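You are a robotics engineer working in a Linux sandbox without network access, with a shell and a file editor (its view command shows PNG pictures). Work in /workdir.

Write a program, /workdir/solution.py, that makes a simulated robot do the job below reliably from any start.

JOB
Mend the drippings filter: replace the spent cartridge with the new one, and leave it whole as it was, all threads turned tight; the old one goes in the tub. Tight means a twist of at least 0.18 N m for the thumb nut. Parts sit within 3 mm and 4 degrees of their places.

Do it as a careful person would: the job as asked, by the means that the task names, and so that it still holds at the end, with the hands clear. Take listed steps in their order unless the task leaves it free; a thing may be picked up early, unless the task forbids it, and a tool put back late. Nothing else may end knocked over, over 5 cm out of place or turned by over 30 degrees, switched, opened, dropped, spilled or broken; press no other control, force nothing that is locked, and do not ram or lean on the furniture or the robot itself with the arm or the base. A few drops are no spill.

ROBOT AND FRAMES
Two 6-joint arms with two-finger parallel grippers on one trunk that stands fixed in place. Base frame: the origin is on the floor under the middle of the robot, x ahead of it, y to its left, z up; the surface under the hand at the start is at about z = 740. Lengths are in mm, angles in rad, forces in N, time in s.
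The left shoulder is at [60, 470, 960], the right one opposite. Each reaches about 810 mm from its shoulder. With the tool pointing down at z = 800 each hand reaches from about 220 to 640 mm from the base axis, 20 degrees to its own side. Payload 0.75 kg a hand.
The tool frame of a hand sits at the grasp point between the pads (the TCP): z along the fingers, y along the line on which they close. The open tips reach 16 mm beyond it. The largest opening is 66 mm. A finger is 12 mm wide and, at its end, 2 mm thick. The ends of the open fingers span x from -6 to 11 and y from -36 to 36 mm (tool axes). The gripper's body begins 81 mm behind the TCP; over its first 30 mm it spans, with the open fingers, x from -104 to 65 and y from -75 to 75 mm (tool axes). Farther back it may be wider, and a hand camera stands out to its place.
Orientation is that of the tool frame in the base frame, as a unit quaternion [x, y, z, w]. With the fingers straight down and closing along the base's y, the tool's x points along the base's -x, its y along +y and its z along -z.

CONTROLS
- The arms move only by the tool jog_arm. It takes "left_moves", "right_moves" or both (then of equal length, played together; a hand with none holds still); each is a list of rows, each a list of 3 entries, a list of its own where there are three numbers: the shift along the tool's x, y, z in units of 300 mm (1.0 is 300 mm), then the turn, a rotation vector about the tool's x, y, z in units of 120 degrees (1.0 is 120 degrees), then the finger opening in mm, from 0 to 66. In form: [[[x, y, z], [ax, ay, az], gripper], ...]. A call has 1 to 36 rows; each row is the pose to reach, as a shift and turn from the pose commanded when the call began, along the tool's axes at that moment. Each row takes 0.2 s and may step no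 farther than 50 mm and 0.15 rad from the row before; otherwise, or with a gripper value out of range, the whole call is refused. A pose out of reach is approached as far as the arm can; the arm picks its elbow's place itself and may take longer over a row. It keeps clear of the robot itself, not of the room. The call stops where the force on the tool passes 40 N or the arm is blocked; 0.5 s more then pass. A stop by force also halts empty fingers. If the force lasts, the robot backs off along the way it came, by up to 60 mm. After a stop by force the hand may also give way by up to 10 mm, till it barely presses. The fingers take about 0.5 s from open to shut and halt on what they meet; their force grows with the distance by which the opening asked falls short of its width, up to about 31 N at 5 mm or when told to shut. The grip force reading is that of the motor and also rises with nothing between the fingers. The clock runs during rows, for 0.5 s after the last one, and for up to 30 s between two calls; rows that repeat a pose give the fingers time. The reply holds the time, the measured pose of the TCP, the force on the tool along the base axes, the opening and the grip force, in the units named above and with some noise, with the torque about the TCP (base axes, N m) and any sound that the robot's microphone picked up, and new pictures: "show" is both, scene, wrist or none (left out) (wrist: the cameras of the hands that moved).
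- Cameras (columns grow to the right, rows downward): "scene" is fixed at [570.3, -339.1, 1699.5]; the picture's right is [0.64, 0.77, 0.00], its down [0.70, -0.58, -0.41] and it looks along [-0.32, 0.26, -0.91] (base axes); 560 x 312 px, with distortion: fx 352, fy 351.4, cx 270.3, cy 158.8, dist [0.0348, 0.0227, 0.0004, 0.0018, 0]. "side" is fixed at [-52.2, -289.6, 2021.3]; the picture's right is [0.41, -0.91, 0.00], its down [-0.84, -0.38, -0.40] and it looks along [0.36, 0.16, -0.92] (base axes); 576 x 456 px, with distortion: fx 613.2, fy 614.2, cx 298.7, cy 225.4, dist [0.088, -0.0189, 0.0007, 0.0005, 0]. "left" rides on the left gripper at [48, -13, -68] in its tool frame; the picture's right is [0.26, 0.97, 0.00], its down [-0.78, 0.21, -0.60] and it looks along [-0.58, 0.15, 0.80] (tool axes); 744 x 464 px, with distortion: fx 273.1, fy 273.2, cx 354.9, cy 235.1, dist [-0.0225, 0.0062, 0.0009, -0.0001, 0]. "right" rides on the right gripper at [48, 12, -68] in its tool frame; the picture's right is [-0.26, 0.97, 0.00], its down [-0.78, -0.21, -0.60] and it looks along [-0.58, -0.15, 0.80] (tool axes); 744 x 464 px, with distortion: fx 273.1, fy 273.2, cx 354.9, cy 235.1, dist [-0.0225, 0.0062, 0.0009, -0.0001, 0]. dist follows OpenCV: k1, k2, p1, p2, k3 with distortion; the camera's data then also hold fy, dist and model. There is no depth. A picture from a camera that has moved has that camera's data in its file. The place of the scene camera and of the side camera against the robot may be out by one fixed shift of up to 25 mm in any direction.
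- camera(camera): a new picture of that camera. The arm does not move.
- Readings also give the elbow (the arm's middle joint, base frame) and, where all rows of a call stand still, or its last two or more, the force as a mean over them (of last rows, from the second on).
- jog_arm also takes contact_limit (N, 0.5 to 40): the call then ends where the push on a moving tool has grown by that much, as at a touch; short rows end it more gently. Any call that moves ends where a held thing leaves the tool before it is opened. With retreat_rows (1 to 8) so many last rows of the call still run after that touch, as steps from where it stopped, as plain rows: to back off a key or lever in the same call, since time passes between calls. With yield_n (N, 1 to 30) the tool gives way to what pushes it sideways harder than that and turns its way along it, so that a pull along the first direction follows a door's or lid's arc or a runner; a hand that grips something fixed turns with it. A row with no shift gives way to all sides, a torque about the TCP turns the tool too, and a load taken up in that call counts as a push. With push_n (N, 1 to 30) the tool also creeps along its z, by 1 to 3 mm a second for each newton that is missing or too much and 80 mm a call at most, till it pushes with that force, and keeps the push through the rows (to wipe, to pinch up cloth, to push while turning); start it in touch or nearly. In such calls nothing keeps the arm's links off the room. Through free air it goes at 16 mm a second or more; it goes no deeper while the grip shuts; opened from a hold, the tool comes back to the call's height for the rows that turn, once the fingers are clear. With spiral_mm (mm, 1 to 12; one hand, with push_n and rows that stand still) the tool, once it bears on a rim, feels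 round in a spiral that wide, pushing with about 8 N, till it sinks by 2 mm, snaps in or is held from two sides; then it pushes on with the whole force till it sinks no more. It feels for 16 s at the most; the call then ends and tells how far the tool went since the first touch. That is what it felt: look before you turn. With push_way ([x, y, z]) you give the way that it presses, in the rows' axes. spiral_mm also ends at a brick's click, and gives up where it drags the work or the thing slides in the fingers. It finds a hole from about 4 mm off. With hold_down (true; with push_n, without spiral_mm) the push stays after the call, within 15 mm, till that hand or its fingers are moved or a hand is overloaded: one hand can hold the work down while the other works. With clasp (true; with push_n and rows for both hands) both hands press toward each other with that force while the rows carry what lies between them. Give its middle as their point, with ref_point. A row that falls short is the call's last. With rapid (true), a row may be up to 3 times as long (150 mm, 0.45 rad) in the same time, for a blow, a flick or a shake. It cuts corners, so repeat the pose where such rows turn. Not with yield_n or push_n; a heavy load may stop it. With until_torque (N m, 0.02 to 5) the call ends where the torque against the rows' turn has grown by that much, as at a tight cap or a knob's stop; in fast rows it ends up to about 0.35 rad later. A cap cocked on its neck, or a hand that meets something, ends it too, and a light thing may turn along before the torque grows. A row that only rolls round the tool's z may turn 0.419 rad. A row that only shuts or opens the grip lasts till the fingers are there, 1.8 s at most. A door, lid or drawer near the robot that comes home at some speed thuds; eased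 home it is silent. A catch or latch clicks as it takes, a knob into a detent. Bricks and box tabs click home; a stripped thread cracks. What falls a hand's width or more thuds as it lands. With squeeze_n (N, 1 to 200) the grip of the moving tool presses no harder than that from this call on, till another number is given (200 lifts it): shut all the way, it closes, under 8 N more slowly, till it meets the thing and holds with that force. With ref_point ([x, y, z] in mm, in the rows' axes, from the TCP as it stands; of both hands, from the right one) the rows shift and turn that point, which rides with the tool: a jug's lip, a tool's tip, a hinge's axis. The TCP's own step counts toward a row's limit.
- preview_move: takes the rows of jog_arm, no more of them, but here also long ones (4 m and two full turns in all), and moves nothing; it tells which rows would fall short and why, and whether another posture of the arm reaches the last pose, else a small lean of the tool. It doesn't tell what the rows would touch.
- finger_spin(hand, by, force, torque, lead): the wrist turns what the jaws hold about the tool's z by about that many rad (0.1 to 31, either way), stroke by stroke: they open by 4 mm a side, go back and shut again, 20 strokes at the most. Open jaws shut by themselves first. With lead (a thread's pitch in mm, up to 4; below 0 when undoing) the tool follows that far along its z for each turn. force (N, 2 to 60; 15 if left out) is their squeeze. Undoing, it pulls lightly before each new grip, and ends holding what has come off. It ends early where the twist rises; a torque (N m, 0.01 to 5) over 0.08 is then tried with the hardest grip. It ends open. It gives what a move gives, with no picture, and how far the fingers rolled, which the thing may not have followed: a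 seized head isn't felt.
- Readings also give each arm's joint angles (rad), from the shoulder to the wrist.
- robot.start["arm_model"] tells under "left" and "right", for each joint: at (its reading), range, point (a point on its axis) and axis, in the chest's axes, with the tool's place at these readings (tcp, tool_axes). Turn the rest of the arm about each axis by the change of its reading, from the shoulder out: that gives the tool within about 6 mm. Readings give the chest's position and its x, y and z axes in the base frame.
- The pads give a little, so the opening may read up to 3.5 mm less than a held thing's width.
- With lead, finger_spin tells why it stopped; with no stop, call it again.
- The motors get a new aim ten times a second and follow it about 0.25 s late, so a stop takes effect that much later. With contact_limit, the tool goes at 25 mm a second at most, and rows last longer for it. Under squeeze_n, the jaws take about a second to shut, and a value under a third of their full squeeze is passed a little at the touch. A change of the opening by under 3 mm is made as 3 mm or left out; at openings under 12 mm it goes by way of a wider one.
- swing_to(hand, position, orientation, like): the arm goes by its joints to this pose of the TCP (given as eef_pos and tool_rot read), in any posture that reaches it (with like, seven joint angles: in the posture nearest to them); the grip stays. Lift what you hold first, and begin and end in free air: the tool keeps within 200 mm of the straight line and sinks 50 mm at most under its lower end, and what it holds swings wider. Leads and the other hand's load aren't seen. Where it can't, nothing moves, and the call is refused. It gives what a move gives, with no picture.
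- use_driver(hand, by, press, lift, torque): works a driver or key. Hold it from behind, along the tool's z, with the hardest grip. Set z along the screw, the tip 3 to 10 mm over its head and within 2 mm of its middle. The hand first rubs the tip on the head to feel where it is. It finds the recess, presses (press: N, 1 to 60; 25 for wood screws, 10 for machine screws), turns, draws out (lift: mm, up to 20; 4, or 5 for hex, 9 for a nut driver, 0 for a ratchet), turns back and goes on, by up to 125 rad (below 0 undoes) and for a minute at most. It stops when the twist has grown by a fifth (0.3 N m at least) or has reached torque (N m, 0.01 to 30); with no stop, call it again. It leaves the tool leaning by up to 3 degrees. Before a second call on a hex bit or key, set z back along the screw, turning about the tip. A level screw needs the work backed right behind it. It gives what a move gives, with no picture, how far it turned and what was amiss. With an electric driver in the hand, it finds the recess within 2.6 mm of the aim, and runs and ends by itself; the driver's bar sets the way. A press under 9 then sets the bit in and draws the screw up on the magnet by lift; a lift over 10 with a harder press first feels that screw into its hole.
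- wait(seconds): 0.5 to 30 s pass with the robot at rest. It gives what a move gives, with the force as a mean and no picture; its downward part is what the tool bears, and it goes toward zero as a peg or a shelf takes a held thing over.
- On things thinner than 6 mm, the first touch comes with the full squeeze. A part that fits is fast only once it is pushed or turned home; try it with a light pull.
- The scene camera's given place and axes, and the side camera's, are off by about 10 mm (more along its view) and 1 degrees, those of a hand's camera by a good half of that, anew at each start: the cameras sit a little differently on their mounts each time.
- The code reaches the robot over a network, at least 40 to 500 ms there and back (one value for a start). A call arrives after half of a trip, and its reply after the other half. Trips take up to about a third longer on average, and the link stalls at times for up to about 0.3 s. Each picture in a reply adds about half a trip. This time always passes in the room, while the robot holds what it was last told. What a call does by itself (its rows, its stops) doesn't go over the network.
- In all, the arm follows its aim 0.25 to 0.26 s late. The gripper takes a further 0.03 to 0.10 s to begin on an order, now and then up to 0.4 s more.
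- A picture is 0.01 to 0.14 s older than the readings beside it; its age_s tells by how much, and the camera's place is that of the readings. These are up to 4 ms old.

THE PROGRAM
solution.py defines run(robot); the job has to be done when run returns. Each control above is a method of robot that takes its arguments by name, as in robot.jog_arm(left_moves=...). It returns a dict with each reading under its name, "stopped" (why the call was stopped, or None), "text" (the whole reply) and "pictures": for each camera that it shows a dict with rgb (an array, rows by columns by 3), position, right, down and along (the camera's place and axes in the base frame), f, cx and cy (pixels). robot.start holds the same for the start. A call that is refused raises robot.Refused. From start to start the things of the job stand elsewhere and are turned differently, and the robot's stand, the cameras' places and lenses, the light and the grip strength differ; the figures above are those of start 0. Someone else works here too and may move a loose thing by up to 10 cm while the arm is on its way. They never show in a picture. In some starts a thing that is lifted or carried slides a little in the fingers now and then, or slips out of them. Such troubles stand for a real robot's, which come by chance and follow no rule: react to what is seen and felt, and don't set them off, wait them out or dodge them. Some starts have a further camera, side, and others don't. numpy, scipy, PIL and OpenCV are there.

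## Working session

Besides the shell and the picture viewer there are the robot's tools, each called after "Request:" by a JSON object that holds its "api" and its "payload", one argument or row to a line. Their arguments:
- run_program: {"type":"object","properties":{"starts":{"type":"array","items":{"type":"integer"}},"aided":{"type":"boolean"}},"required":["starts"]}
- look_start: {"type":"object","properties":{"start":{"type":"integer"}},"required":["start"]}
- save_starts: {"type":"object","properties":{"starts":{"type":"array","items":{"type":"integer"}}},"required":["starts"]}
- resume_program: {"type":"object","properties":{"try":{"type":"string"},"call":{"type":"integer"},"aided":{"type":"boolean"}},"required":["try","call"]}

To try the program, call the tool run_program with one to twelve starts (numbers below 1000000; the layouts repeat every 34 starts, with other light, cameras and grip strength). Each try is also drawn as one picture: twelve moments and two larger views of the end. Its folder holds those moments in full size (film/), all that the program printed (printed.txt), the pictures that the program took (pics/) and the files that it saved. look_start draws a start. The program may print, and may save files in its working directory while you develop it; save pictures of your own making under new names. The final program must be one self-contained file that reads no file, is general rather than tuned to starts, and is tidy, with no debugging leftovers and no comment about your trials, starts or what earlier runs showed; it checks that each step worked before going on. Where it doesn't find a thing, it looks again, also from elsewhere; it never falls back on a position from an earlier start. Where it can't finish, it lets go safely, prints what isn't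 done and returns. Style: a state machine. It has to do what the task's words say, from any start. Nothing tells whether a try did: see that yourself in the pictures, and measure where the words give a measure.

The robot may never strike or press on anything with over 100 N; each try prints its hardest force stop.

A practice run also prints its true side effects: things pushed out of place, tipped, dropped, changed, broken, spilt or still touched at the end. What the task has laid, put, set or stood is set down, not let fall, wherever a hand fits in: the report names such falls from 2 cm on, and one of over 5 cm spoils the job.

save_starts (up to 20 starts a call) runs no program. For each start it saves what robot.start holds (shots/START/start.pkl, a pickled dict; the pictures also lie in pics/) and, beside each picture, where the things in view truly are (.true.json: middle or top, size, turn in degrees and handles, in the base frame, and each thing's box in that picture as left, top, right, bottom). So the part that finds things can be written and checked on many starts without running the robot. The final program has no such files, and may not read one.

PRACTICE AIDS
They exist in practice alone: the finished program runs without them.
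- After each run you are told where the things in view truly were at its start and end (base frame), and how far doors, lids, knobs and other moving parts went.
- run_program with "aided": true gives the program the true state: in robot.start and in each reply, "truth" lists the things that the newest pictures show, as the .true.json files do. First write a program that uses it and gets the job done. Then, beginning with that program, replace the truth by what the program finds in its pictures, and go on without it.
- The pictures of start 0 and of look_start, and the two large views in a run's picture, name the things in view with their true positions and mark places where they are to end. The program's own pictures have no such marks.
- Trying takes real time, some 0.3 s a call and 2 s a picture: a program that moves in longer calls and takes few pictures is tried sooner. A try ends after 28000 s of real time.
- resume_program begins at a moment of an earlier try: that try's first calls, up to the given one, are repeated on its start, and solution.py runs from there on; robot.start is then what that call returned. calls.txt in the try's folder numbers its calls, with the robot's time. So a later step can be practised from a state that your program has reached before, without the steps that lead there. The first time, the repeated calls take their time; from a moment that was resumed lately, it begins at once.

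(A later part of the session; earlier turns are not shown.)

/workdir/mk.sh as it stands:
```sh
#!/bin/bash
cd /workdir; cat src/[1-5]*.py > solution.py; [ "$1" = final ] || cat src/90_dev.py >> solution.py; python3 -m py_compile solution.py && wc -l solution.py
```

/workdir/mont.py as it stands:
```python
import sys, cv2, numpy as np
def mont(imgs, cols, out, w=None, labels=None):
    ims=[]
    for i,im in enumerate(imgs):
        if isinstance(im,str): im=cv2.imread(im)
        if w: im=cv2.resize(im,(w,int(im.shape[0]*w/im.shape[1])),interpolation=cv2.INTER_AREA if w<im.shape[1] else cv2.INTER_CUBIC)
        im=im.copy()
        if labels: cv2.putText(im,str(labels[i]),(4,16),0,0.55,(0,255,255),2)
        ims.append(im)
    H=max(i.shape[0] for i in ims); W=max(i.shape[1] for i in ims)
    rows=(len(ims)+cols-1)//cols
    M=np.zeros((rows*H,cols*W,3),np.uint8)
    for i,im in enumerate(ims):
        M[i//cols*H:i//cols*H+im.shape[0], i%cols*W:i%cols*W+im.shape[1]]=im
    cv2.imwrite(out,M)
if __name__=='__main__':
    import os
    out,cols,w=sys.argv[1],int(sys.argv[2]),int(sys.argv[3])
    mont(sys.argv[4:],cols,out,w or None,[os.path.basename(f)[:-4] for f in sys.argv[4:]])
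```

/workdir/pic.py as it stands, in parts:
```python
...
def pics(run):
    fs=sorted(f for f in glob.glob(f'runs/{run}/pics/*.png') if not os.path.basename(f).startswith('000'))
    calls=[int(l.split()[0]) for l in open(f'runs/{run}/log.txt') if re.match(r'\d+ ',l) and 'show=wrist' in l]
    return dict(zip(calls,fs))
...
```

```bash
cd /workdir && sed -n 331,640p src/50_job.py; cat src/90_dev.py
```

```text
            world.tub, self.missing = (world.tub, thing) if tub is None else (tub, None)
            return tub is not None
        if thing is Where.FILTER:
            place = self.spot(world.filter_shape(), views, [(scan, world.table + STEP_HEIGHT)], (), ())
            world.filter, self.missing = (place, None) if place else (world.filter, thing)
            return bool(place)
        if self.spot_part(thing, views):
            return True
        seat = world.filter.raised(world.seat(thing))
        if any(locate(thing.shape, seat, view, (8, 5), 1.2, world.hiding()).sure for view in views):
            world.where[thing], self.redo = Where.FILTER, self.redo if thing.on_rod else thing
        return world.where[thing] is Where.FILTER

    # APPROACH: the open fingers come down round the part, guided by the hand's camera

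    def approach(self):
        world, move = self.world, self.move
        part, arm = move.part, move.arm
        self.use(arm)
        arm.opening = move.grip.opening
        if move.to is Where.FILTER and not part.on_rod:
            self.travel(self.grasping(world.filter.raised(part.entry + 25), move.put_yaw))
            if not self.see_filter(arm.look(), (18, 12)):
                return self.lose(Where.FILTER)
        if world.lies(part) and world.places[part].a @ pointing(move.pick_yaw)[:, 0] > 0:
            world.places[part] = world.places[part].reversed(part.height)
        self.travel(self.grasping(world.place(part).raised(HOVER), move.pick_yaw))
        amiss = self.see(part, arm.look(), (20, 12))
        if not amiss:
            self.go(arm.reachable(self.grasping(world.places[part].raised(16), move.pick_yaw)), step=15)
            amiss = self.see(part, arm.look(), (5, 5))
        if amiss:
            return self.lose(amiss)
        if world.grip(part) != move.grip:
            return self.setback(f"the {part.name} lies otherwise than it did")
        if part is NUT and world.where[NUT] is Where.FILTER:
            if move.to is Where.FILTER:
                return State.TIGHTEN
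            if not world.nut_free:
                return State.UNSCREW
        return State.GRASP

    # UNSCREW and TIGHTEN: strokes of the last joint, with the nut pressed down so that the crock stays put

    def take_nut(self, roll, squeeze, inward=0.0):
        """Grips the nut with the last joint at an angle; the nut lies so many mm toward the pads' middle."""
        arm, world = self.arm, self.world
        arm.grip(SPIN_OPENING)
        arm.roll(roll)
        R = swing(arm.tool.R[:, 2], -UP) @ arm.tool.R
        self.close_in(Frame(world.filter.p + (world.seat(NUT) + SPIN_HEIGHT) * UP - inward * R[:, 0], R))
        arm.grip(0, squeeze)
        if not self.holds():
            raise Stopped("the fingers missed the thumb nut")
        return arm.q

    def count_turn(self, turned):
        self.world.rise = np.clip(self.world.rise + turned * THREAD_PITCH / (2 * np.pi), 0, NUT_TRAVEL)

    def ease_nut(self):
        """After a stroke: checks where the crock stands, and takes the strain out of the joints."""
        self.see_filter(self.arm.look(), (8, 3))
        self.arm.relax()

    def leave_nut(self):
        self.arm.grip(NUT.grip.opening)
        self.arm.roll(0)
        self.rise(HOVER / 2)

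    def unscrew(self):
        arm, world = self.arm, self.world
        for _ in range(math.ceil((NUT_TRAVEL - world.rise + 1.2) / THREAD_PITCH * np.pi / STROKE)):
            arm.press(self.take_nut(-STROKE, FULL_SQUEEZE), 7)
            if world.rise < 1.5:
                arm.roll(0.6 - STROKE, 0.1)
            world.tight = False
            arm.roll(STROKE)
            self.count_turn(2 * STROKE)
            self.ease_nut()
        self.leave_nut()
        world.nut_free = True
        return State.APPROACH

    def tighten(self):
        arm, world = self.arm, self.world
        world.nut_free = resists = False
        while world.rise > (1.5 if resists else 0):
            arm.press(self.take_nut(STROKE, SLIPPING_SQUEEZE), 6)
            resists = arm.roll(-STROKE, 0.41 if world.rise > 1.5 else 0.25, until_torque=0.1)["stopped"]
            self.count_turn(min(arm.rolled - STROKE, -1.5))
            self.ease_nut()
        drawn_up = any(self.draw_up(roll) for roll in (STROKE, STROKE - 0.8, STROKE))
        self.leave_nut()
        amiss = self.see(NUT, arm.look(), (8, 5))
        if amiss:
            return self.lose(amiss)
        world.tight = drawn_up and world.rise < 2
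        if not world.tight and world.rise > 3.5:
            self.redo = NUT
        return State.CHOOSE if world.tight else self.setback("the thumb nut doesn't come tight")

    def draw_up(self, roll):
        """Turns the seated nut on in small steps, but not for long where the pads slip; True if it came tight."""
        arm, twists, twist, most, steps = self.arm, [0.0, 0.0], 0.0, 0.0, 14
        arm.press(self.take_nut(roll, FULL_SQUEEZE, 1.0), 9)
        lowest = self.world.filter.p[2] + NUT.seat + SPIN_HEIGHT - 5
        while steps and most < AMPLE and arm.rolled > -STROKE and arm.tool.p[2] > lowest:
            arm.roll(arm.rolled - (0.15 if twist < 0.13 and twists[-1] < 0.17 else 0.05), 0.05, pause=3)
            twists.append(arm.reading("ft_torque")[2])
            twist = np.mean(twists[-3:])
            most = max(most, twist)
            steps -= most > 0.2
        self.ease_nut()
        return most >= TIGHT

    # GRASP: take hold, and lift the part clear

    def grasp(self):
        world, move, arm = self.world, self.move, self.arm
        part = move.part
        place, mounted = world.places[part], world.where[part] is Where.FILTER
        self.close_in(self.grasping(place, move.pick_yaw), place.a)
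        arm.grip(0)
        if not self.holds():
            world.failed.append([part, arm, move.lean, move.pick_yaw])
            raise Stopped(f"the fingers missed the {part.name}")
        tool = arm.tool
        lift = (ROD_TIP if part.on_rod else world.top(part)) - world.seat(part) + 10 if mounted else 25
        if part is NUT and mounted:
            self.go(arm.reachable(tool.shifted(8 * place.a)), step=6, free=False)
            if (arm.tool.p - tool.p) @ place.a < 4:
                world.nut_free = False
                raise Stopped("the thumb nut is still on its thread")
        self.held = tool.inverse() @ place
        world.where[part] = Where.HAND
        self.go(arm.reachable(tool.shifted(lift * (place.a if mounted else UP)), self.held.p), step=12)
        self.see_held(arm.look())
        return self.put_state()

    # SET_DOWN, MOUNT and RELEASE

    def set_down(self):
        world, move = self.world, self.move
        spot = Axis(move.foot, UP)
        on_nut = move.to is Where.TABLE and spot.p[2] > world.table + NUT.height / 2
        over = self.holding(spot.raised(60 if move.to is Where.TUB else 45 if on_nut else 25))
        self.travel(over.shifted(-25 * on_nut * over.R[:, 0]))
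        view = self.arm.look()
        self.see_held(view)
        if move.to is Where.TUB and not shows_tub(view, move.foot, self.carried()):
            return self.lose(Where.TUB)
        if on_nut:
            if self.see(NUT, view, (20, 8)):
                return self.lose(NUT)
            spot = Axis(world.places[NUT].at(NUT.height), UP)
            self.go(self.holding(spot.raised(20)), step=15)
            self.arm.settle(self.holding(spot.raised(8)), 1.5, self.held.p, 3, tries=3)
        else:
            self.go(self.holding(spot.raised(8 + self.tips_below())), step=15)
        self.lower(spot, 5, -28)
        return State.RELEASE

    def guide(self, height):
        """The place at a height on the line along which the held part goes on: the crock's axis."""
        world, part = self.world, self.move.part
        outward = -pointing(self.move.put_yaw)[:, 0] * (0 if part.on_rod else CREEP)
        return Axis(world.filter.at(height) + outward - world.astray_under(part), world.filter.a)

    def mount(self):
        world, move, arm = self.world, self.move, self.arm
        part = move.part
        seat, clear = part.seat + NUT_TRAVEL * (part is NUT), max(world.top(), part.entry) + 18
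        self.travel(self.holding(self.guide(clear)))
        view = arm.look()
        self.see_held(view)
        if part.on_rod and not self.see_filter(view, (18, 12)):
            return self.lose(Where.FILTER)
        for _ in range(4):
            self.line_up()
            if self.put_on(seat):
                return State.RELEASE
            if world.askew:
                break
        self.go(self.holding(self.guide(clear)), step=12)
        self.redo = part
        world.failed.append([part, arm, move.lean, move.put_yaw])
        return self.setback(f"the {part.name} doesn't go on")

    def line_up(self):
        """Brings the held part just over what guides it, and onto the filter's axis."""
        arm, part = self.arm, self.move.part

        def goal():
            way = arm.arc(self.held.p) if part.on_rod else UP
            return self.holding(self.guide(part.entry)).shifted(4 * way / way[2])

        self.go(goal(), step=12)
        for _ in range(3):
            arm.settle(goal(), 0.5, self.held.p, tries=4)
            self.check_hold()
            view = arm.look()
            self.see_held(view)
            if part.on_rod or part is SLEEVE:
                self.see_filter(view, (4, 4))
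            if np.linalg.norm(arm.miss(goal(), self.held.p)[:2]) < 0.7:
                break

    def put_on(self, seat):
        """Lowers the held part as far as it goes; True if it went down to its seat."""
        arm, part = self.arm, self.move.part
        if part.on_rod:
            arm.dip(8, self.held.p)
        self.lower(self.guide(seat), 8, -8)
        if part.on_rod:
            view = arm.look()
            self.world.askew = self.sees_tipped(view)
            if self.world.askew:
                return False
            self.see_held(view, 2.5)
        height = self.height_over(self.guide(seat))
        seated = -4.5 < height < min(4.5, 0.55 * (part.entry - seat)) + self.tips_below()
        if seated and not part.on_rod:
            arm.settle(self.holding(self.guide(seat + height + 1)), 0.6, self.held.p, 1.2)
        return seated

    def release(self):
        world, move, arm = self.world, self.move, self.arm
        part = move.part
        self.check_hold()
        world.places[part], world.where[part], self.redo = arm.tool @ self.held, move.to, None
        if part is NUT:
            world.rise, world.nut_free = NUT_TRAVEL, True
        self.let_go()
        if self.failure:
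            return State.GIVE_UP
        aimed, why = world.place(part), f"the {part.name} doesn't sit true"
        within = 2.2 + 0.5 * self.setbacks.count(why)
        for lift in (0, 20):
            if lift:
                self.rise(lift)
            amiss = self.see(part, arm.look(), (8, 6))
            if not amiss and (move.to is not Where.FILTER or self.sits_true(part, aimed, within)):
                return State.CHOOSE
        if amiss:
            return self.lose(amiss)
        self.redo = part
        return self.setback(why)

    def sits_true(self, part, aimed, within):
        """Whether a part that has been put on is seen on the filter's axis, upright and down on its seat."""
        world = self.world
        seen, rim = world.places[part], part.shape.edges[0][1]
        off = seen.at(rim) - (world.place(part) if part.on_rod else aimed).at(rim) + world.astray_under(part)
        if not part.on_rod:
            world.astray[part] = off * [1, 1, 0]
        centred = math.hypot(*off[:2]) < (2 * within if part.on_rod else within)
        return centred and abs(off[2]) < within + 1 and degrees_between(seen.a, UP) < within + 1

    # RECOVER, FINISH and GIVE_UP

    def recover(self):
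        arm, world = self.arm, self.world
        if self.move is None or arm is None:
            return State.CHOOSE
        if self.held:
            arm.grip(0)
            if self.holds():
                self.rise(20)
                return State.CHOOSE
            world.places[self.move.part] = arm.tool @ self.held
            world.lose(self.move.part)
            world.dropped.add(self.move.part)
        self.let_go()
        return State.CHOOSE

    def finish(self):
        self.use(None)
        print("The new cartridge is in, the filter is whole and tight, and the spent one is in the tub.")
        return State.DONE

    def give_up(self):
        world, first = self.world, self.failure is None
        self.failure = self.failure or self.setbacks[-1]
        if first and self.held and self.holds():
            return State.CHOOSE
        try:
            if self.held and self.holds():
                self.lower(Axis(np.r_[(self.arm.tool @ self.held).p[:2], world.table], UP), 8, -10)
            if self.move and self.arm:
                self.let_go()
                self.use(None)
        except (Stopped, self.link.robot.Refused) as trouble:
            print(f"The hand couldn't be drawn back: {trouble}.")
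        undone = ["the spent cartridge isn't in the tub"] * (world.where[SPENT] is not Where.TUB)
        undone += [f"the {part.name} isn't on the filter" for part in ASSEMBLY if world.where[part] is not Where.FILTER]
        undone += ["the thumb nut isn't tight"] * (not world.tight)
        print(f"Given up, as {self.failure}. Not done: {'; '.join(undone) or 'the last check'}.")
        return State.DONE


def run(robot):
    Job(robot).run()


# ---- dev wrapper
import pickle, time, sys, traceback
class Spy:
    def __init__(s, robot):
        s.robot = robot; s.start = robot.start; s.Refused = robot.Refused; s.log = []; s.txt = []; s.job = None; s.fits = []; s.T = {}; s.snaps = []
    def say(s, *a): s.txt.append(' '.join(str(np.round(x, 2)) if isinstance(x, (np.ndarray, float)) else str(x) for x in a))
    def __getattr__(s, name):
        def call(**kw):
            r = getattr(s.robot, name)(**kw)
            h = kw.get('hand') or ('left' if 'left_moves' in kw else 'right' if 'right_moves' in kw else None)
            arms = {a.name: (a.errors.copy(), a.mount.p, a.mount.R, a.friction.copy(), a.opening, a.aim.copy(), kw) for a in s.job.arms}
            s.log.append((name, h, {**r, 'pictures': {c: {k: v for k, v in p.items() if k != 'rgb'} for c, p in (r.get('pictures') or {}).items()}}, arms))
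            if h:
                s.job.link.state.update(r)
                a = [a for a in s.job.arms if a.name == h][0]; T = a.tool
                s.say(len(s.log), h[0], ' '.join(str(len(v)) if 'moves' in k else f'{k}={v}' for k, v in kw.items()), 't', r['time_s'], np.round(T.p, 1), np.round(np.degrees(T.R[:2, 2]), 1), 'F', np.round(r[h + '_wrist_force']).astype(int), 'Tz', r[h + '_ft_torque'][2], 'roll %.2f' % a.q[5], 'gap', r[h + '_finger_gap'], r['stopped'] or '', ' '.join(l for l in r['text'].split('\n') if not l.startswith(('left_', 'right_', 'chest', 'time', 'head', 'left joints', 'right joints'))))
            if r.get('pictures'):
                for t in r.get('truth', []):
                    if 'centre' in t:
                        now = (t['centre'], t.get('yaw'), t.get('tilt'))
                        if s.T.get(t['name']) != now: s.say('      truth', t['name'], *now)
                        s.T[t['name']] = now
            return r
        return call
    def dump(s):
        pickle.dump((s.log, s.start['arm_model']), open('log2.pkl', 'wb')); pickle.dump(s.fits, open('fits.pkl', 'wb'))
        pickle.dump(s.snaps, open('snaps.pkl', 'wb'))
        open('log.txt', 'w').write('\n'.join(s.txt) + '\n')
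RESUME = EXPERIMENT = None
def plainly(x):
    if isinstance(x, Part): return ('#part', x.name)
    if isinstance(x, Where): return ('#where', x.name)
    if isinstance(x, Arm): return ('#arm', x.name)
    if isinstance(x, (Frame, Axis, Move, Grip)): return ('#' + type(x).__name__, {k: plainly(v) for k, v in vars(x).items()})
    if isinstance(x, dict): return ('#dict', [(plainly(k), plainly(v)) for k, v in x.items()])
    if isinstance(x, list): return [plainly(v) for v in x]
    if isinstance(x, set): return ('#set', [plainly(v) for v in x])
    return x.copy() if isinstance(x, np.ndarray) and x.size < 1000 else x
def revive(x, J):
    if isinstance(x, list): return [revive(v, J) for v in x]
    if not (isinstance(x, tuple) and x and isinstance(x[0], str) and x[0][:1] == '#'): return x
    k, v = x[0][1:], x[1]
    if k == 'part': return [p for p in ASSEMBLY + (SPENT,) if p.name == v][0]
    if k == 'where': return Where[v]
    if k == 'set': return {revive(a, J) for a in v}
    if k == 'arm': return [a for a in J.arms if a.name == v][0]
    if k == 'dict': return {revive(a, J): revive(b, J) for a, b in v}
    d = {a: revive(b, J) for a, b in v.items()}
    if k == 'Move' and 'grip' not in d: d['grip'] = d['part'].grip
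    return globals()[k](**d)
def snapshot(J):
    return plainly([{k: v for k, v in vars(o).items() if k not in ('link', 'chain', 'arms', 'world', 'step')} for o in (J, J.world, *J.arms)])
def restore(J, g, name, call, state=None):
    n, first, snap = [s for s in pickle.loads(SNAPS[name]) if s[0] == call and state in (None, s[1])][-1 if state else 0]
    for o, d in zip((J, J.world, *J.arms), revive(snap, J)): vars(o).update(d)
    return State[first]
def run(robot):
    global locate
    np.set_printoptions(suppress=True, linewidth=200)
    g = Spy(robot); J = g.job = Job(g); plain = locate
    def flat(sh): return (sh.edges, sh.walls, sh.solids)
    def locate(shape, expected, view, within, tilt, others=(), tries=5):
        f = plain(shape, expected, view, within, tilt, others, tries); who = sys._getframe(1).f_code.co_name
        g.fits.append((len(g.log), who, flat(shape), (expected.p, expected.a), (f.place.p, f.place.a), f.share, f.count, [(flat(s), (p.p, p.a)) for s, p in others], within, tilt))
        g.say('    fit', who, 'share %.2f/%d' % (f.share, f.count), np.round(f.place.p, 1), np.round(np.degrees(f.place.a[:2]), 1), 'moved', np.round(f.place.p - expected.p, 1), '' if f.good else 'BAD')
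        return f
    if RESUME: first = restore(J, g, *RESUME)
    step = J.step; t0 = time.process_time()
    def logged(state):
        m = J.move; n = len(J.setbacks); w = J.world
        g.say('==', state.name, *((m.part.name, m.arm.name, m.lean, 'w%.0f' % m.grip.width, 'yaw %.0f %.0f' % (m.pick_yaw, m.put_yaw), m.to.name, np.round(m.foot)) if m and state.name == 'APPROACH' else (m.part.name,) if m and state.name != 'CHOOSE' else ()), 'rise %.1f' % w.rise)
        g.snaps.append((len(g.log), state.name, snapshot(J)))
        out = step(state)
        if state.name == 'SURVEY' and w.filter: g.say('== world', w.filter.p, 'tub', w.tub, 'new', w.places.get(NEW) and w.places[NEW].p, 'leaflet', w.leaflet and w.leaflet.p, *[np.degrees(a.errors) for a in J.arms])
        if state.name == 'RELEASE' and m.part in w.astray and m.to is Where.FILTER: g.say('== astray', m.part.name, w.astray[m.part])
        if len(J.setbacks) > n: g.say('== SETBACK', J.setbacks[-1]); print('setback at call', len(g.log), state.name, J.setbacks[-1])
        return out
    J.step = logged
    try:
        if RESUME and EXPERIMENT: EXPERIMENT(J, g)
        elif RESUME:
            while first is not State.DONE: first = J.step(first)
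        else: J.run()
    finally: g.say('== cpu', time.process_time() - t0); g.dump(); locate = plain
```

```bash
cd /workdir && cat rs.sh lg.sh; ls runs/044_start123; head -120 runs/044_start123/log.txt | cut -c1-190
```

```text
#!/bin/bash
# rs.sh RUN CALL [STATE] [experiment.py] : build a solution that resumes from a snapshot
cd /workdir; ./mk.sh >/dev/null
python3 - "$@" <<'PY'
import sys,pickle,zlib,base64
run,call=sys.argv[1],int(sys.argv[2]); st=sys.argv[3] if len(sys.argv)>3 and sys.argv[3]!='-' else None
S=[s for s in pickle.load(open(f'/workdir/runs/{run}/snaps.pkl','rb')) if s[0]==call]; print([s[1] for s in S])
b=base64.b64encode(zlib.compress(pickle.dumps(S))).decode()
open('/workdir/solution.py','a').write(f"\nimport zlib,base64\nSNAPS={{'r':zlib.decompress(base64.b64decode('{b}'))}}\nRESUME=('r',{call},{st!r})\n"+(open(sys.argv[4]).read() if len(sys.argv)>4 else ''))
PY
#!/bin/bash
# lg.sh RUN FROM TO : log lines from call FROM to call TO
awk -v a=${2:-0} -v b=${3:-99999} '/^[0-9]/{n=$1} n>=a&&n<=b' /workdir/runs/$1/log.txt | sed -E 's/ +/ /g; s/\[ /[/g; s/ \]/]/g; s/show=wrist/PIC/; s/squeeze_n=/sq/; s/ share//; s/truth/T/; s/ None//g; s/head pan.*//' | grep -v -E "T (tub|scrap|kit|label|drippings filter|green|red)" | cut -c1-${4:-170}
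calls.txt
film
film.png
fits.pkl
log.txt
log2.pkl
pics
printed.txt
snaps.pkl
solution.py
== RECOVER hopper sleeve rise -0.7
1 l 2 squeeze_n=200 t 780.5 [401.6 195.9 999. ] [ 0.6 -0.4] F [ 4 -3  3] Tz -0.02 roll 0.33 gap 0.0  
2 l 1 t 781.4 [401.5 196.  998.9] [ 0.6 -0.4] F [ 2 -2  2] Tz 0.04 roll 0.33 gap 0.0  
3 l 2 squeeze_n=200 t 782.6 [401.8 195.5 998.8] [ 0.7 -0.5] F [ 3 -3  2] Tz 0.02 roll 0.33 gap 32.0  
4 l 4 t 784.2 [ 402.1  195.3 1037. ] [ 0.5 -0.4] F [ 1  0 -7] Tz -0.01 roll 0.33 gap 32.0  
== CHOOSE rise -0.7
== SEARCH hopper sleeve rise -0.7
5 l 8 t 786.6 [ 259.9  204.6 1014.2] [-0.4  0.2] F [  8 -11   3] Tz -0.04 roll 0.55 gap 66.1  
6 l 1 show=wrist t 787.5 [ 259.6  204.9 1014.2] [-0.4  0.2] F [ 9 -9  2] Tz -0.02 roll 0.55 gap 66.1  
      truth drippings crock [445.0, 57.0, 816.0] -55.0 0
      truth red seal disc [445.0, 57.0, 831.0] -55.0 0
      truth new cartridge [445.0, 57.0, 851.0] -76.0 0
      truth clamp disc [445.0, 57.0, 874.0] -25.0 0
      truth hopper sleeve [379.0, 183.0, 795.0] -28.0 90
      truth strainer basket [313.0, -58.0, 754.0] -57.0 0
      truth filter lid [508.0, 214.0, 759.0] -37.0 0
      truth thumb nut [445.0, 57.0, 887.0] -45.0 0
      truth spent cartridge [647.0, -164.0, 761.0] -79.0 0
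7 l 11 t 790.7 [ 349.9  276.4 1015.7] [-0.2 -0.1] F [-10   6  -5] Tz 0.04 roll -0.66 gap 66.1  
8 l 1 show=wrist t 791.6 [ 350.1  276.3 1015.9] [-0.1 -0.2] F [-10   5  -5] Tz 0.04 roll -0.66 gap 66.1  
      truth kit label [447.0, 650.0, 815.0] -90.0 0
    fit scan share 0.29/180 [569.5  76.8 743.7] [-1.5  0.4] moved [-2.5  0.8  3.2] BAD
    fit scan share 0.27/197 [592.  127.6 742.7] [-2.5  0.1] moved [-0.  -0.4  2.2] BAD
    fit scan share 0.18/206 [394.3 515.6 738.7] [0.4 0.5] moved [-1.7  3.6 -1.8] BAD
    fit scan share 0.21/300 [401.6 202.6 741.3] [ 2.5 -1.2] moved [-6.4  2.6  0.8] BAD
    fit scan share 0.23/338 [341.6 201.7 736.2] [ 0.4 -1.8] moved [-6.4  5.7 -4.3] BAD
    fit scan_lying share 0.76/183 [349.4 135.6 796.4] [26.6 50.8] moved [ 0.9 -0.8  1.2] 
    fit scan_lying share 0.60/227 [339.8 140.8 788.4] [26.9 50.6] moved [ 7.3 -3.6 -6.8] 
    fit scan_lying share 0.18/284 [279.1  52.4 798.1] [ 0.  57.3] moved [-0.9 -4.6  2.9] BAD
    fit scan_lying share 0.28/200 [341.5 199.1 797.2] [56.  11.9] moved [3.7 0.6 2. ] BAD
    fit scan_lying share 0.17/202 [279.8 -26.  791.4] [-0.4 57.3] moved [-0.2 -3.  -3.8] BAD
    fit scan share 0.32/162 [571.6 -36.2 739.8] [ 2.  -0.5] moved [-0.4 -0.2 -0.7] BAD
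    fit scan share 0.28/159 [556.6 -34.9 739.5] [-1.5 -0.6] moved [ 0.6  1.1 -1. ] BAD
    fit scan share 0.32/166 [562.6 -24.  744.9] [-0.9  2.9] moved [-1.4 -4.   4.4] BAD
    fit scan share 0.31/164 [549.3 -24.8 743.9] [-0.4  0.8] moved [ 1.3 -8.8  3.4] BAD
    fit scan share 0.42/220 [426.   92.2 745.3] [-0.6  1.1] moved [-2.   0.2  4.8] 
    fit scan_lying share 0.38/294 [339.9 143.2 805.1] [28.2 49.9] moved [-0.6 -1.2  9.9] 
    fit scan_lying share 0.23/158 [ 715.3 -129.1  797.8] [-51.   26.1] moved [-4.4  2.4  2.6] BAD
    fit scan_lying share 0.25/160 [ 623.7 -196.8  799.4] [-12.9  55.8] moved [6.2 1.4 4.2] BAD
    fit scan_lying share 0.25/86 [508.  -69.9 789.9] [57.1 -4.3] moved [ 3.  10.1 -5.3] BAD
    fit scan_lying share 0.15/123 [444.5 -21.2 798.2] [35.7 44.8] moved [ -8.2 -11.    3. ] BAD
== CHOOSE rise -0.7
== APPROACH hopper sleeve left 40 w3 yaw 62 50 TABLE [568. 376. 741.] rise -0.7
9 l 32 t 805.5 [362.  298.3 787.5] [-20.7 -38.3] F [-9  1  5] Tz -0.16 roll 0.54 gap 32.0  
10 l 1 show=wrist t 806.4 [362.4 298.2 787.4] [-20.6 -38.4] F [-9  1  6] Tz -0.19 roll 0.54 gap 32.0  
      truth label feeder [473.0, 650.0, 777.0] -90.0 0
      truth drippings filter leaflet [777.0, 161.0, 873.0] -97.0 0
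    fit see share 0.64/275 [353.1 134.7 797.4] [26.9 50.6] moved [13.3 -6.1  8.9] 
11 l 4 t 809.2 [364.4 269.7 795.7] [-20.5 -38.8] F [-2  1 -5] Tz -0.15 roll 0.58 gap 32.0  
12 l 1 show=wrist t 810.2 [365.  269.5 795.9] [-20.4 -38.8] F [-3  3 -6] Tz -0.15 roll 0.58 gap 32.0  
    fit see share 0.67/306 [353.1 134.3 796.2] [26.7 50.7] moved [ 0.  -0.4 -1.2] 
== GRASP hopper sleeve rise -0.7
13 l 3 t 812.0 [355.  254.2 792.5] [-20.6 -38.8] F [11 -2 -7] Tz -0.11 roll 0.58 gap 32.0  
14 l 1 t 813.1 [356.4 255.1 792.9] [-20.2 -39.1] F [ 3 -1 -3] Tz -0.06 roll 0.57 gap 32.0  
15 l 2 squeeze_n=200 t 814.4 [356.6 254.9 793.6] [-20.2 -39.2] F [0 0 1] Tz 0.05 roll 0.57 gap 4.3  
16 l 4 t 815.9 [353.7 256.  815.4] [-20.6 -39. ] F [ 10  -3 -12] Tz 0.21 roll 0.64 gap 3.8  
17 l 1 show=wrist t 816.8 [353.4 256.  815.6] [-20.6 -39. ] F [  9  -2 -12] Tz 0.18 roll 0.64 gap 3.8  
      truth hopper sleeve [377.0, 185.0, 811.0] -25.0 90
    fit see_held share 0.73/232 [353.2 135.4 812.9] [25.1 51.5] moved [ 3.5  2.3 -4. ] 
== SET_DOWN hopper sleeve rise -0.7
18 l 21 t 822.1 [526.7 408.4 869.9] [22.6 28. ] F [3 0 2] Tz 0.2 roll 1.76 gap 3.8  
19 l 1 show=wrist t 823.0 [526.4 408.6 869. ] [22.6 28. ] F [ 2 -2  3] Tz 0.18 roll 1.76 gap 3.8  
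      truth hopper sleeve [567.0, 376.0, 812.0] 34.0 178
      truth green box right inner wall [404.0, 808.0, 741.0] None None
    fit see_held share 0.60/243 [567.6 379.8 758.2] [ 0.4 -0.6] moved [2.2 4.9 0.7] 
20 l 1 t 824.3 [526.  406.5 855.7] [22.5 27.5] F [ 2 -2  2] Tz 0.13 roll 1.79 gap 3.8  
21 l 1 t 825.2 [525.9 406.5 850.5] [22.7 27.4] F [ 2 -1  6] Tz 0.18 roll 1.82 gap 3.8  
22 l 1 t 826.1 [526.3 406.5 850.1] [22.9 27.7] F [-1  0  8] Tz -0.08 roll 1.83 gap 3.8  
== RELEASE hopper sleeve rise -0.7
23 l 1 t 827.0 [526.3 406.5 850.2] [23.  27.7] F [-4  0 -2] Tz -0.2 roll 1.83 gap 3.8  
24 l 2 squeeze_n=200 t 828.3 [527.  406.4 850.2] [23.  27.5] F [-3  1 -2] Tz -0.12 roll 1.84 gap 31.7  
25 l 4 t 829.9 [529.1 405.2 893.7] [23.3 27.3] F [-2  2 -8] Tz -0.18 roll 1.73 gap 31.7  
26 l 1 show=wrist t 830.7 [529.4 405.2 894.2] [23.3 27.3] F [ 0  1 -8] Tz -0.15 roll 1.73 gap 31.7  
      truth hopper sleeve [568.0, 373.0, 795.0] 34.0 180
    fit see share 0.68/363 [566.8 373.  740.9] [0.1 0.4] moved [-2.1 -3.8  0.9] 
== CHOOSE rise -0.7
== APPROACH hopper sleeve left 0 w3 yaw -11 13 FILTER [442.  57. 820.] rise -0.7
27 l 13 t 834.7 [433.4 110.5 957.2] [ 0.3 -0.2] F [-13  13  -5] Tz 0.01 roll 0.97 gap 31.7  
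28 l 1 show=wrist t 835.6 [433.5 110.3 957.4] [ 0.3 -0.2] F [-12  13  -4] Tz -0.02 roll 0.97 gap 31.7  
      truth tub [652.0, -158.0, 760.0] 171.0 0
    fit see_filter share 0.76/291 [442.3  56.7 827.9] [-0.  0.] moved [-0.1  0.1 -0.4] 
29 l 13 t 839.6 [580.3 426.7 887. ] [ 0.1 -0.4] F [ 4 -1  4] Tz -0.01 roll -0.13 gap 31.7  
30 l 1 show=wrist t 840.5 [579.6 426.7 885.7] [-0.  -0.4] F [4 0 4] Tz 0.03 roll -0.13 gap 31.7  
    fit see share 0.68/465 [565.5 373.6 741.7] [ 0.3 -0.3] moved [-1.3  0.6  0.8] 
31 l 3 t 842.8 [578.9 425.5 860.2] [-0.1  0. ] F [4 0 5] Tz 0.01 roll -0.13 gap 31.7  
32 l 1 show=wrist t 843.8 [578.6 425.4 859.7] [-0.1  0.1] F [3 0 4] Tz -0.01 roll -0.13 gap 31.7  
    fit see share 0.65/373 [565.7 373.4 741.7] [ 0.3 -0.2] moved [ 0.2 -0.1  0. ] 
== GRASP hopper sleeve rise -0.7
33 l 3 t 845.6 [579.2 424.8 844.9] [-0.1  0. ] F [2 0 4] Tz 0.01 roll -0.13 gap 31.7  
34 l 2 squeeze_n=200 t 846.9 [579.  425.  843.8] [-0.2  0.4] F [-3  1  5] Tz 0.01 roll -0.12 gap 2.9  
35 l 4 t 848.4 [579.2 424.8 864.3] [-0.6  0.4] F [ -1   0 -10] Tz -0.02 roll -0.12 gap 2.9  
36 l 1 show=wrist t 849.3 [579.5 424.7 865.2] [-0.5  0.4] F [  0   0 -11] Tz 0.02 roll -0.12 gap 2.9  
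      truth hopper sleeve [569.0, 374.0, 815.0] 34.0 179
    fit see_held share 0.62/296 [566.4 374.8 762.4] [ 0.2 -1. ] moved [0.8 1.6 1.8] 
== MOUNT hopper sleeve rise -0.7
37 l 17 t 854.0 [ 433.3  110.9 1017.6] [ 0.2 -0.6] F [ 15 -13   4] Tz 0.0 roll 0.97 gap 2.9  
38 l 1 show=wrist t 854.9 [ 433.2  110.9 1017.5] [ 0.2 -0.6] F [ 14 -13   5] Tz 0.0 roll 0.97 gap 2.9  
      truth hopper sleeve [445.0, 58.0, 969.0] 58.0 179
    fit see_held share 0.78/295 [442.9  58.7 915.3] [-0.3 -0.1] moved [0.2 0.1 2.2] 
39 l 8 t 857.7 [433.2 110.7 930.5] [-0.3 -0.2] F [ 3 -3  3] Tz -0.04 roll 0.96 gap 2.9  
40 l 1 t 858.6 [432.7 109.5 929.9] [-0.4 -0.5] F [ 15 -15  -2] Tz -0.05 roll 1.00 gap 2.9  
41 l 1 t 859.5 [432.6 109.6 931.8] [-0.2 -0.5] F [ 11 -11  -5] Tz 0.05 roll 0.98 gap 2.9  
42 l 1 t 860.4 [432.7 109.6 932.1] [-0.2 -0.6] F [ 7 -6 -6] Tz -0.01 roll 0.98 gap 2.9  
43 l 1 t 861.4 [432.6 109.4 932.6] [-0.2 -0.6] F [ 7 -7 -6] Tz 0.07 roll 0.98 gap 2.9  
44 l 1 show=wrist t 862.3 [432.6 109.4 933. ] [-0.1 -0.6] F [ 7 -7 -7] Tz 0.06 roll 0.98 gap 2.9  
      truth hopper sleeve [444.0, 57.0, 884.0] 58.0 180
    fit see_held share 0.64/298 [442.3  57.4 830.8] [ 0.1 -0.2] moved [-0.2  0.2  2.5] 
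    fit see_filter share 0.68/133 [442.4  56.8 829.3] [ 0.  -0.1] moved [0.2 0.1 1.4] 
45 l 1 t 863.7 [433.2 110.  934.3] [ 0.1 -0.7] F [ 13 -12  -3] Tz 0.01 roll 0.99 gap 2.9  
46 l 1 t 864.6 [432.7 109.5 934.5] [-0.1 -0.8] F [ 2 -2 -2] Tz -0.07 roll 0.99 gap 2.9  
47 l 1 show=wrist t 865.5 [432.7 109.5 934.4] [-0.1 -0.8] F [ 3 -4 -2] Tz -0.02 roll 0.99 gap 2.9  
      truth hopper sleeve [445.0, 57.0, 886.0] 59.0 180
    fit see_held share 0.65/299 [443.2  57.3 832.3] [ 0. -0.] moved [ 0.  -0.   2.5] 
    fit see_filter share 0.71/124 [442.7  57.  828.9] [ 0. -0.] moved [ 0.3  0.2 -0.4] 
48 l 3 t 867.4 [435.  108.8 923.6] [-0.4 -0.6] F [ 1 -1  7] Tz 0.02 roll 0.96 gap 2.9  
49 l 1 t 868.2 [435.  108.6 923.7] [-0.1 -1.1] F [ 14 -13   4] Tz -0.02 roll 0.96 gap 2.9  
50 l 1 t 869.1 [435.9 110.1 924.7] [ 0.3 -0.9] F [-12  11  -6] Tz 0.03 roll 0.92 gap 2.9  
== RELEASE hopper sleeve rise -0.7
51 l 1 t 870.0 [436.  110.1 924.9] [ 0.2 -0.8] F [-7  8 -5] Tz 0.04 roll 0.92 gap 2.9  
52 l 2 squeeze_n=200 t 871.6 [436.  109.9 925.4] [ 0.3 -0.9] F [-5  6 -4] Tz 0.04 roll 0.91 gap 31.9  
```

```bash
cd /workdir && ls runs/044_start123/pics | head -30; cat pic.py; grep -n "APPROACH hopper" -A8 runs/043_start123/log.txt | cut -c1-150 | head -60
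```

```text
524_left.json
524_left.png
526_left.json
526_left.png
528_left.json
528_left.png
530_left.json
530_left.png
536_left.json
536_left.png
538_left.json
538_left.png
545_left.json
545_left.png
547_left.json
547_left.png
549_left.json
549_left.png
551_left.json
551_left.png
555_left.json
555_left.png
557_left.json
557_left.png
564_left.json
564_left.png
567_left.json
567_left.png
574_left.json
574_left.png
import sys,glob,re,os
from mont import mont
def pics(run):
    fs=sorted(f for f in glob.glob(f'runs/{run}/pics/*.png') if not os.path.basename(f).startswith('000'))
    calls=[int(l.split()[0]) for l in open(f'runs/{run}/log.txt') if re.match(r'\d+ ',l) and 'show=wrist' in l]
    return dict(zip(calls,fs))
if __name__=='__main__':
    P=pics(sys.argv[1]); cs=[int(c) for c in sys.argv[2:]]
    mont([P[c] for c in cs],2,'tmp/m.png',None,cs)
161:== APPROACH hopper sleeve left 0 w3 yaw 13 -42 TABLE [344. 216. 741.] rise 0.0
162-71 l 15 t 149.0 [435.8 109.8 965.1] [-0.1  0.4] F [ 3 -2  6] Tz 0.0 roll 0.96 gap 32.0  
163-72 l 1 show=wrist t 149.9 [435.8 109.9 964.8] [-0.1  0.6] F [ 2 -2  4] Tz -0.02 roll 0.97 gap 32.0  
164-      truth red seal disc [446.0, 56.0, 831.0] -54.0 0
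165-      truth clamp disc [446.0, 56.0, 874.0] -54.0 0
166-      truth thumb nut [446.0, 56.0, 887.0] -54.0 0
167-      truth spent cartridge [446.0, 56.0, 851.0] -54.0 0
168-    fit see_filter share 0.76/436 [443.3  56.8 829.1] [ 0.3 -0.1] moved [-0.4 -1.3  0.5] 
169-    fit see share 0.73/315 [442.9  57.1 821.1] [ 0.5 -0.2] moved [-0.3  0.2  0.2] 
--
768:== APPROACH hopper sleeve left 0 w3 yaw -42 13 FILTER [443.  57. 820.] rise -0.7
769-454 l 12 t 758.6 [433.1 111.5 949.6] [-0.8  0.7] F [ 8 -9 -2] Tz -0.04 roll 0.97 gap 31.9  
770-455 l 1 show=wrist t 759.5 [433.1 111.6 949.9] [-0.7  0.6] F [ 13 -13   1] Tz -0.05 roll 0.97 gap 31.9  
771-    fit see_filter share 0.71/291 [442.4  56.6 828.3] [0. 0.] moved [-0.6 -0.9 -0.1] 
772-456 l 13 t 763.5 [378.1 257.3 882.3] [-0.5  0.8] F [ 2 -2  5] Tz 0.07 roll -0.15 gap 31.9  
773-457 l 1 show=wrist t 764.5 [377.9 257.8 881.4] [-0.5  0.8] F [ 0 -2  5] Tz 0.07 roll -0.15 gap 31.9  
774-    fit see share 0.59/511 [343.6 217.9 740.8] [ 0.2 -0.3] moved [ 0.1 -0.3 -0.2] 
775-458 l 3 t 766.7 [380.8 256.5 858.5] [-0.6  0.8] F [ 2 -2  4] Tz 0.06 roll -0.15 gap 31.9  
776-459 l 1 show=wrist t 767.5 [380.6 257.  857.5] [-0.5  0.7] F [ 3 -2  4] Tz 0.06 roll -0.15 gap 31.9  
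--
1456:== APPROACH hopper sleeve right 0 w3 yaw -36 -23 TABLE [312. 120. 741.] rise -0.7
1457-549 r 22 t 1015.2 [388.5 -29.3 888.2] [0.1 0.8] F [-6 -8  2] Tz 0.04 roll 1.58 gap 32.0  
1458-550 r 1 show=wrist t 1016.1 [388.8 -29.  888.1] [0.2 0.9] F [-4 -4  2] Tz 0.04 roll 1.58 gap 32.0  
1459-    fit see share 0.15/121 [419.6  39.6 746.7] [-0.  0.] moved [-1.  20.4 -1.1] BAD
1460-== SETBACK the hopper sleeve isn't where it was
1461-== CHOOSE rise -0.7
1462-== SEARCH hopper sleeve rise -0.7
1463-551 r 6 t 1018.9 [ 389.6  -28.9 1015. ] [2.8 4.6] F [-16 -19  -9] Tz 0.0 roll 1.59 gap 32.0  
1464-552 r 23 t 1024.4 [ 240.6 -377.1 1089.7] [ 0.1 -0. ] F [8 4 5] Tz -0.02 roll 0.23 gap 66.1  
--
1680:== APPROACH hopper sleeve right 0 w3 yaw -36 -23 TABLE [312. 120. 741.] rise -0.7
1681-578 r 21 t 1103.2 [390.4 -28.4 889.2] [0.6 1.2] F [-4 -4  3] Tz 0.04 roll 1.58 gap 32.0  
1682-579 r 1 show=wrist t 1104.0 [390.6 -28.2 888.9] [0.6 1.3] F [-1 -2  4] Tz 0.02 roll 1.58 gap 32.0  
1683-    fit see share 0.10/251 [430.6  12.4 747.3] [-1.  -0.3] moved [ 9.7 -8.1 -0.1] BAD
1684-== SETBACK the hopper sleeve isn't where it was
1685-== CHOOSE rise -0.7
1686-== SEARCH hopper sleeve rise -0.7
1687-580 r 6 t 1106.8 [ 389.2  -28.3 1011.5] [2.8 4.8] F [-12 -16  -8] Tz -0.01 roll 1.58 gap 32.0  
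1688-581 r 23 t 1112.3 [ 240.1 -377.6 1089.9] [-0.4  0.2] F [8 5 6] Tz -0.02 roll 0.22 gap 66.1  
--
1904:== APPROACH hopper sleeve right 0 w3 yaw -36 -23 TABLE [312. 120. 741.] rise -0.7
1905-607 r 22 t 1191.4 [391.  -27.3 892.6] [0.5 1.2] F [3 4 5] Tz 0.03 roll 1.58 gap 32.0  
1906-608 r 1 show=wrist t 1192.3 [391.1 -27.2 892.2] [0.6 1.2] F [2 3 5] Tz 0.09 roll 1.58 gap 32.0  
1907-    fit see share 0.11/252 [429.9  13.7 755.6] [-0.2 -0.5] moved [ 9.2 -4.9  7.4] BAD
1908-== SETBACK the hopper sleeve isn't where it was
1909-== CHOOSE rise -0.7
1910-== SEARCH hopper sleeve rise -0.7
1911-609 r 7 t 1195.1 [ 392.2  -27.4 1016.7] [3.2 4.9] F [-14 -18  -7] Tz -0.06 roll 1.58 gap 32.0  
1912-610 r 23 t 1200.5 [ 238.5 -383.4 1089.8] [0. 0.] F [8 5 5] Tz -0.01 roll 0.21 gap 66.1  
--
2128:== APPROACH hopper sleeve right 0 w3 yaw -36 -23 TABLE [312. 120. 741.] rise -0.7
2129-636 r 21 t 1280.2 [391.3 -26.1 891.4] [0.5 1.5] F [1 2 5] Tz 0.03 roll 1.58 gap 32.0  
2130-637 r 1 show=wrist t 1281.3 [391.4 -26.1 890.9] [0.5 1.5] F [2 1 4] Tz -0.03 roll 1.58 gap 32.0  
2131-    fit see share 0.12/252 [429.2  15.5 760.2] [-0.9 -0.1] moved [ 8.6 -4.6 12.2] BAD
2132-== SETBACK the hopper sleeve isn't where it was
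2133-== CHOOSE rise -0.7
2134-== SEARCH hopper sleeve rise -0.7
2135-638 r 6 t 1284.1 [ 390.6  -27.9 1018.4] [4.  6.5] F [ 0  0 -6] Tz 0.01 roll 1.58 gap 32.0  
2136-639 r 22 t 1289.4 [ 240.1 -379.4 1087.8] [-0.4 -0.1] F [8 5 6] Tz -0.01 roll 0.22 gap 66.1  
--
```

```bash
cd /workdir && python3 - <<'E'
from pic import pics
from mont import mont
A=pics('044_start123'); B=pics('043_start123')
mont([B[459],A[32],A[6],A[8],A[10],A[12]],2,'tmp/m.png',None,['normal','flipped',6,8,10,12])
E
```

```text
(no output)
```

View /workdir/tmp/m.png

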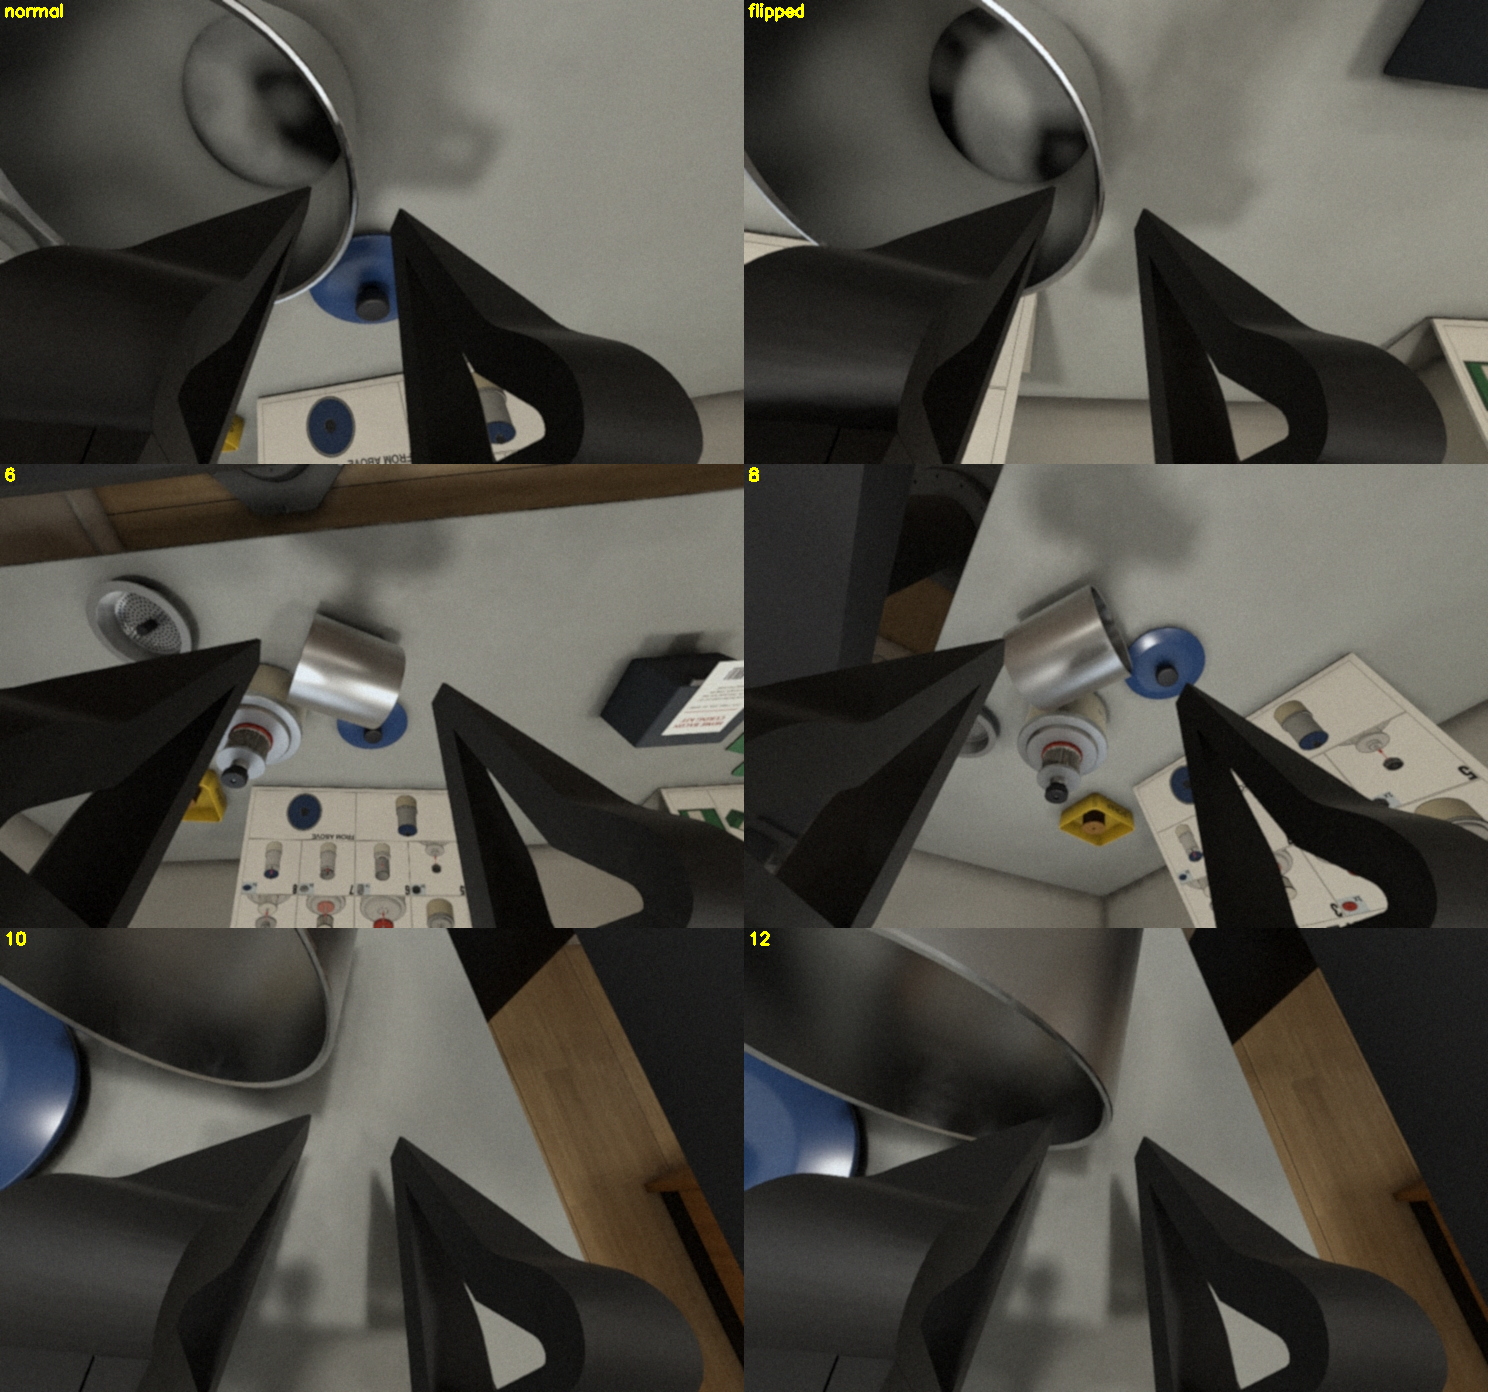

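```bash
cd /workdir && python3 - <<'E'
from pic import pics
import cv2, numpy as np
A=pics('044_start123'); B=pics('043_start123')
def crop(f,x0,y0,w=220,h=200,s=3.3):
    im=cv2.imread(f)[y0:y0+h,x0:x0+w]
    return cv2.resize(im,None,fx=s,fy=s,interpolation=cv2.INTER_CUBIC)
r1=np.hstack([crop(B[459],190,0),crop(A[32],190,0)])
r2=np.hstack([crop(B[459],190,150),crop(A[32],190,150)])
cv2.imwrite('tmp/m.png',np.vstack([r1,r2]))
E
```

```text
(no output)
```

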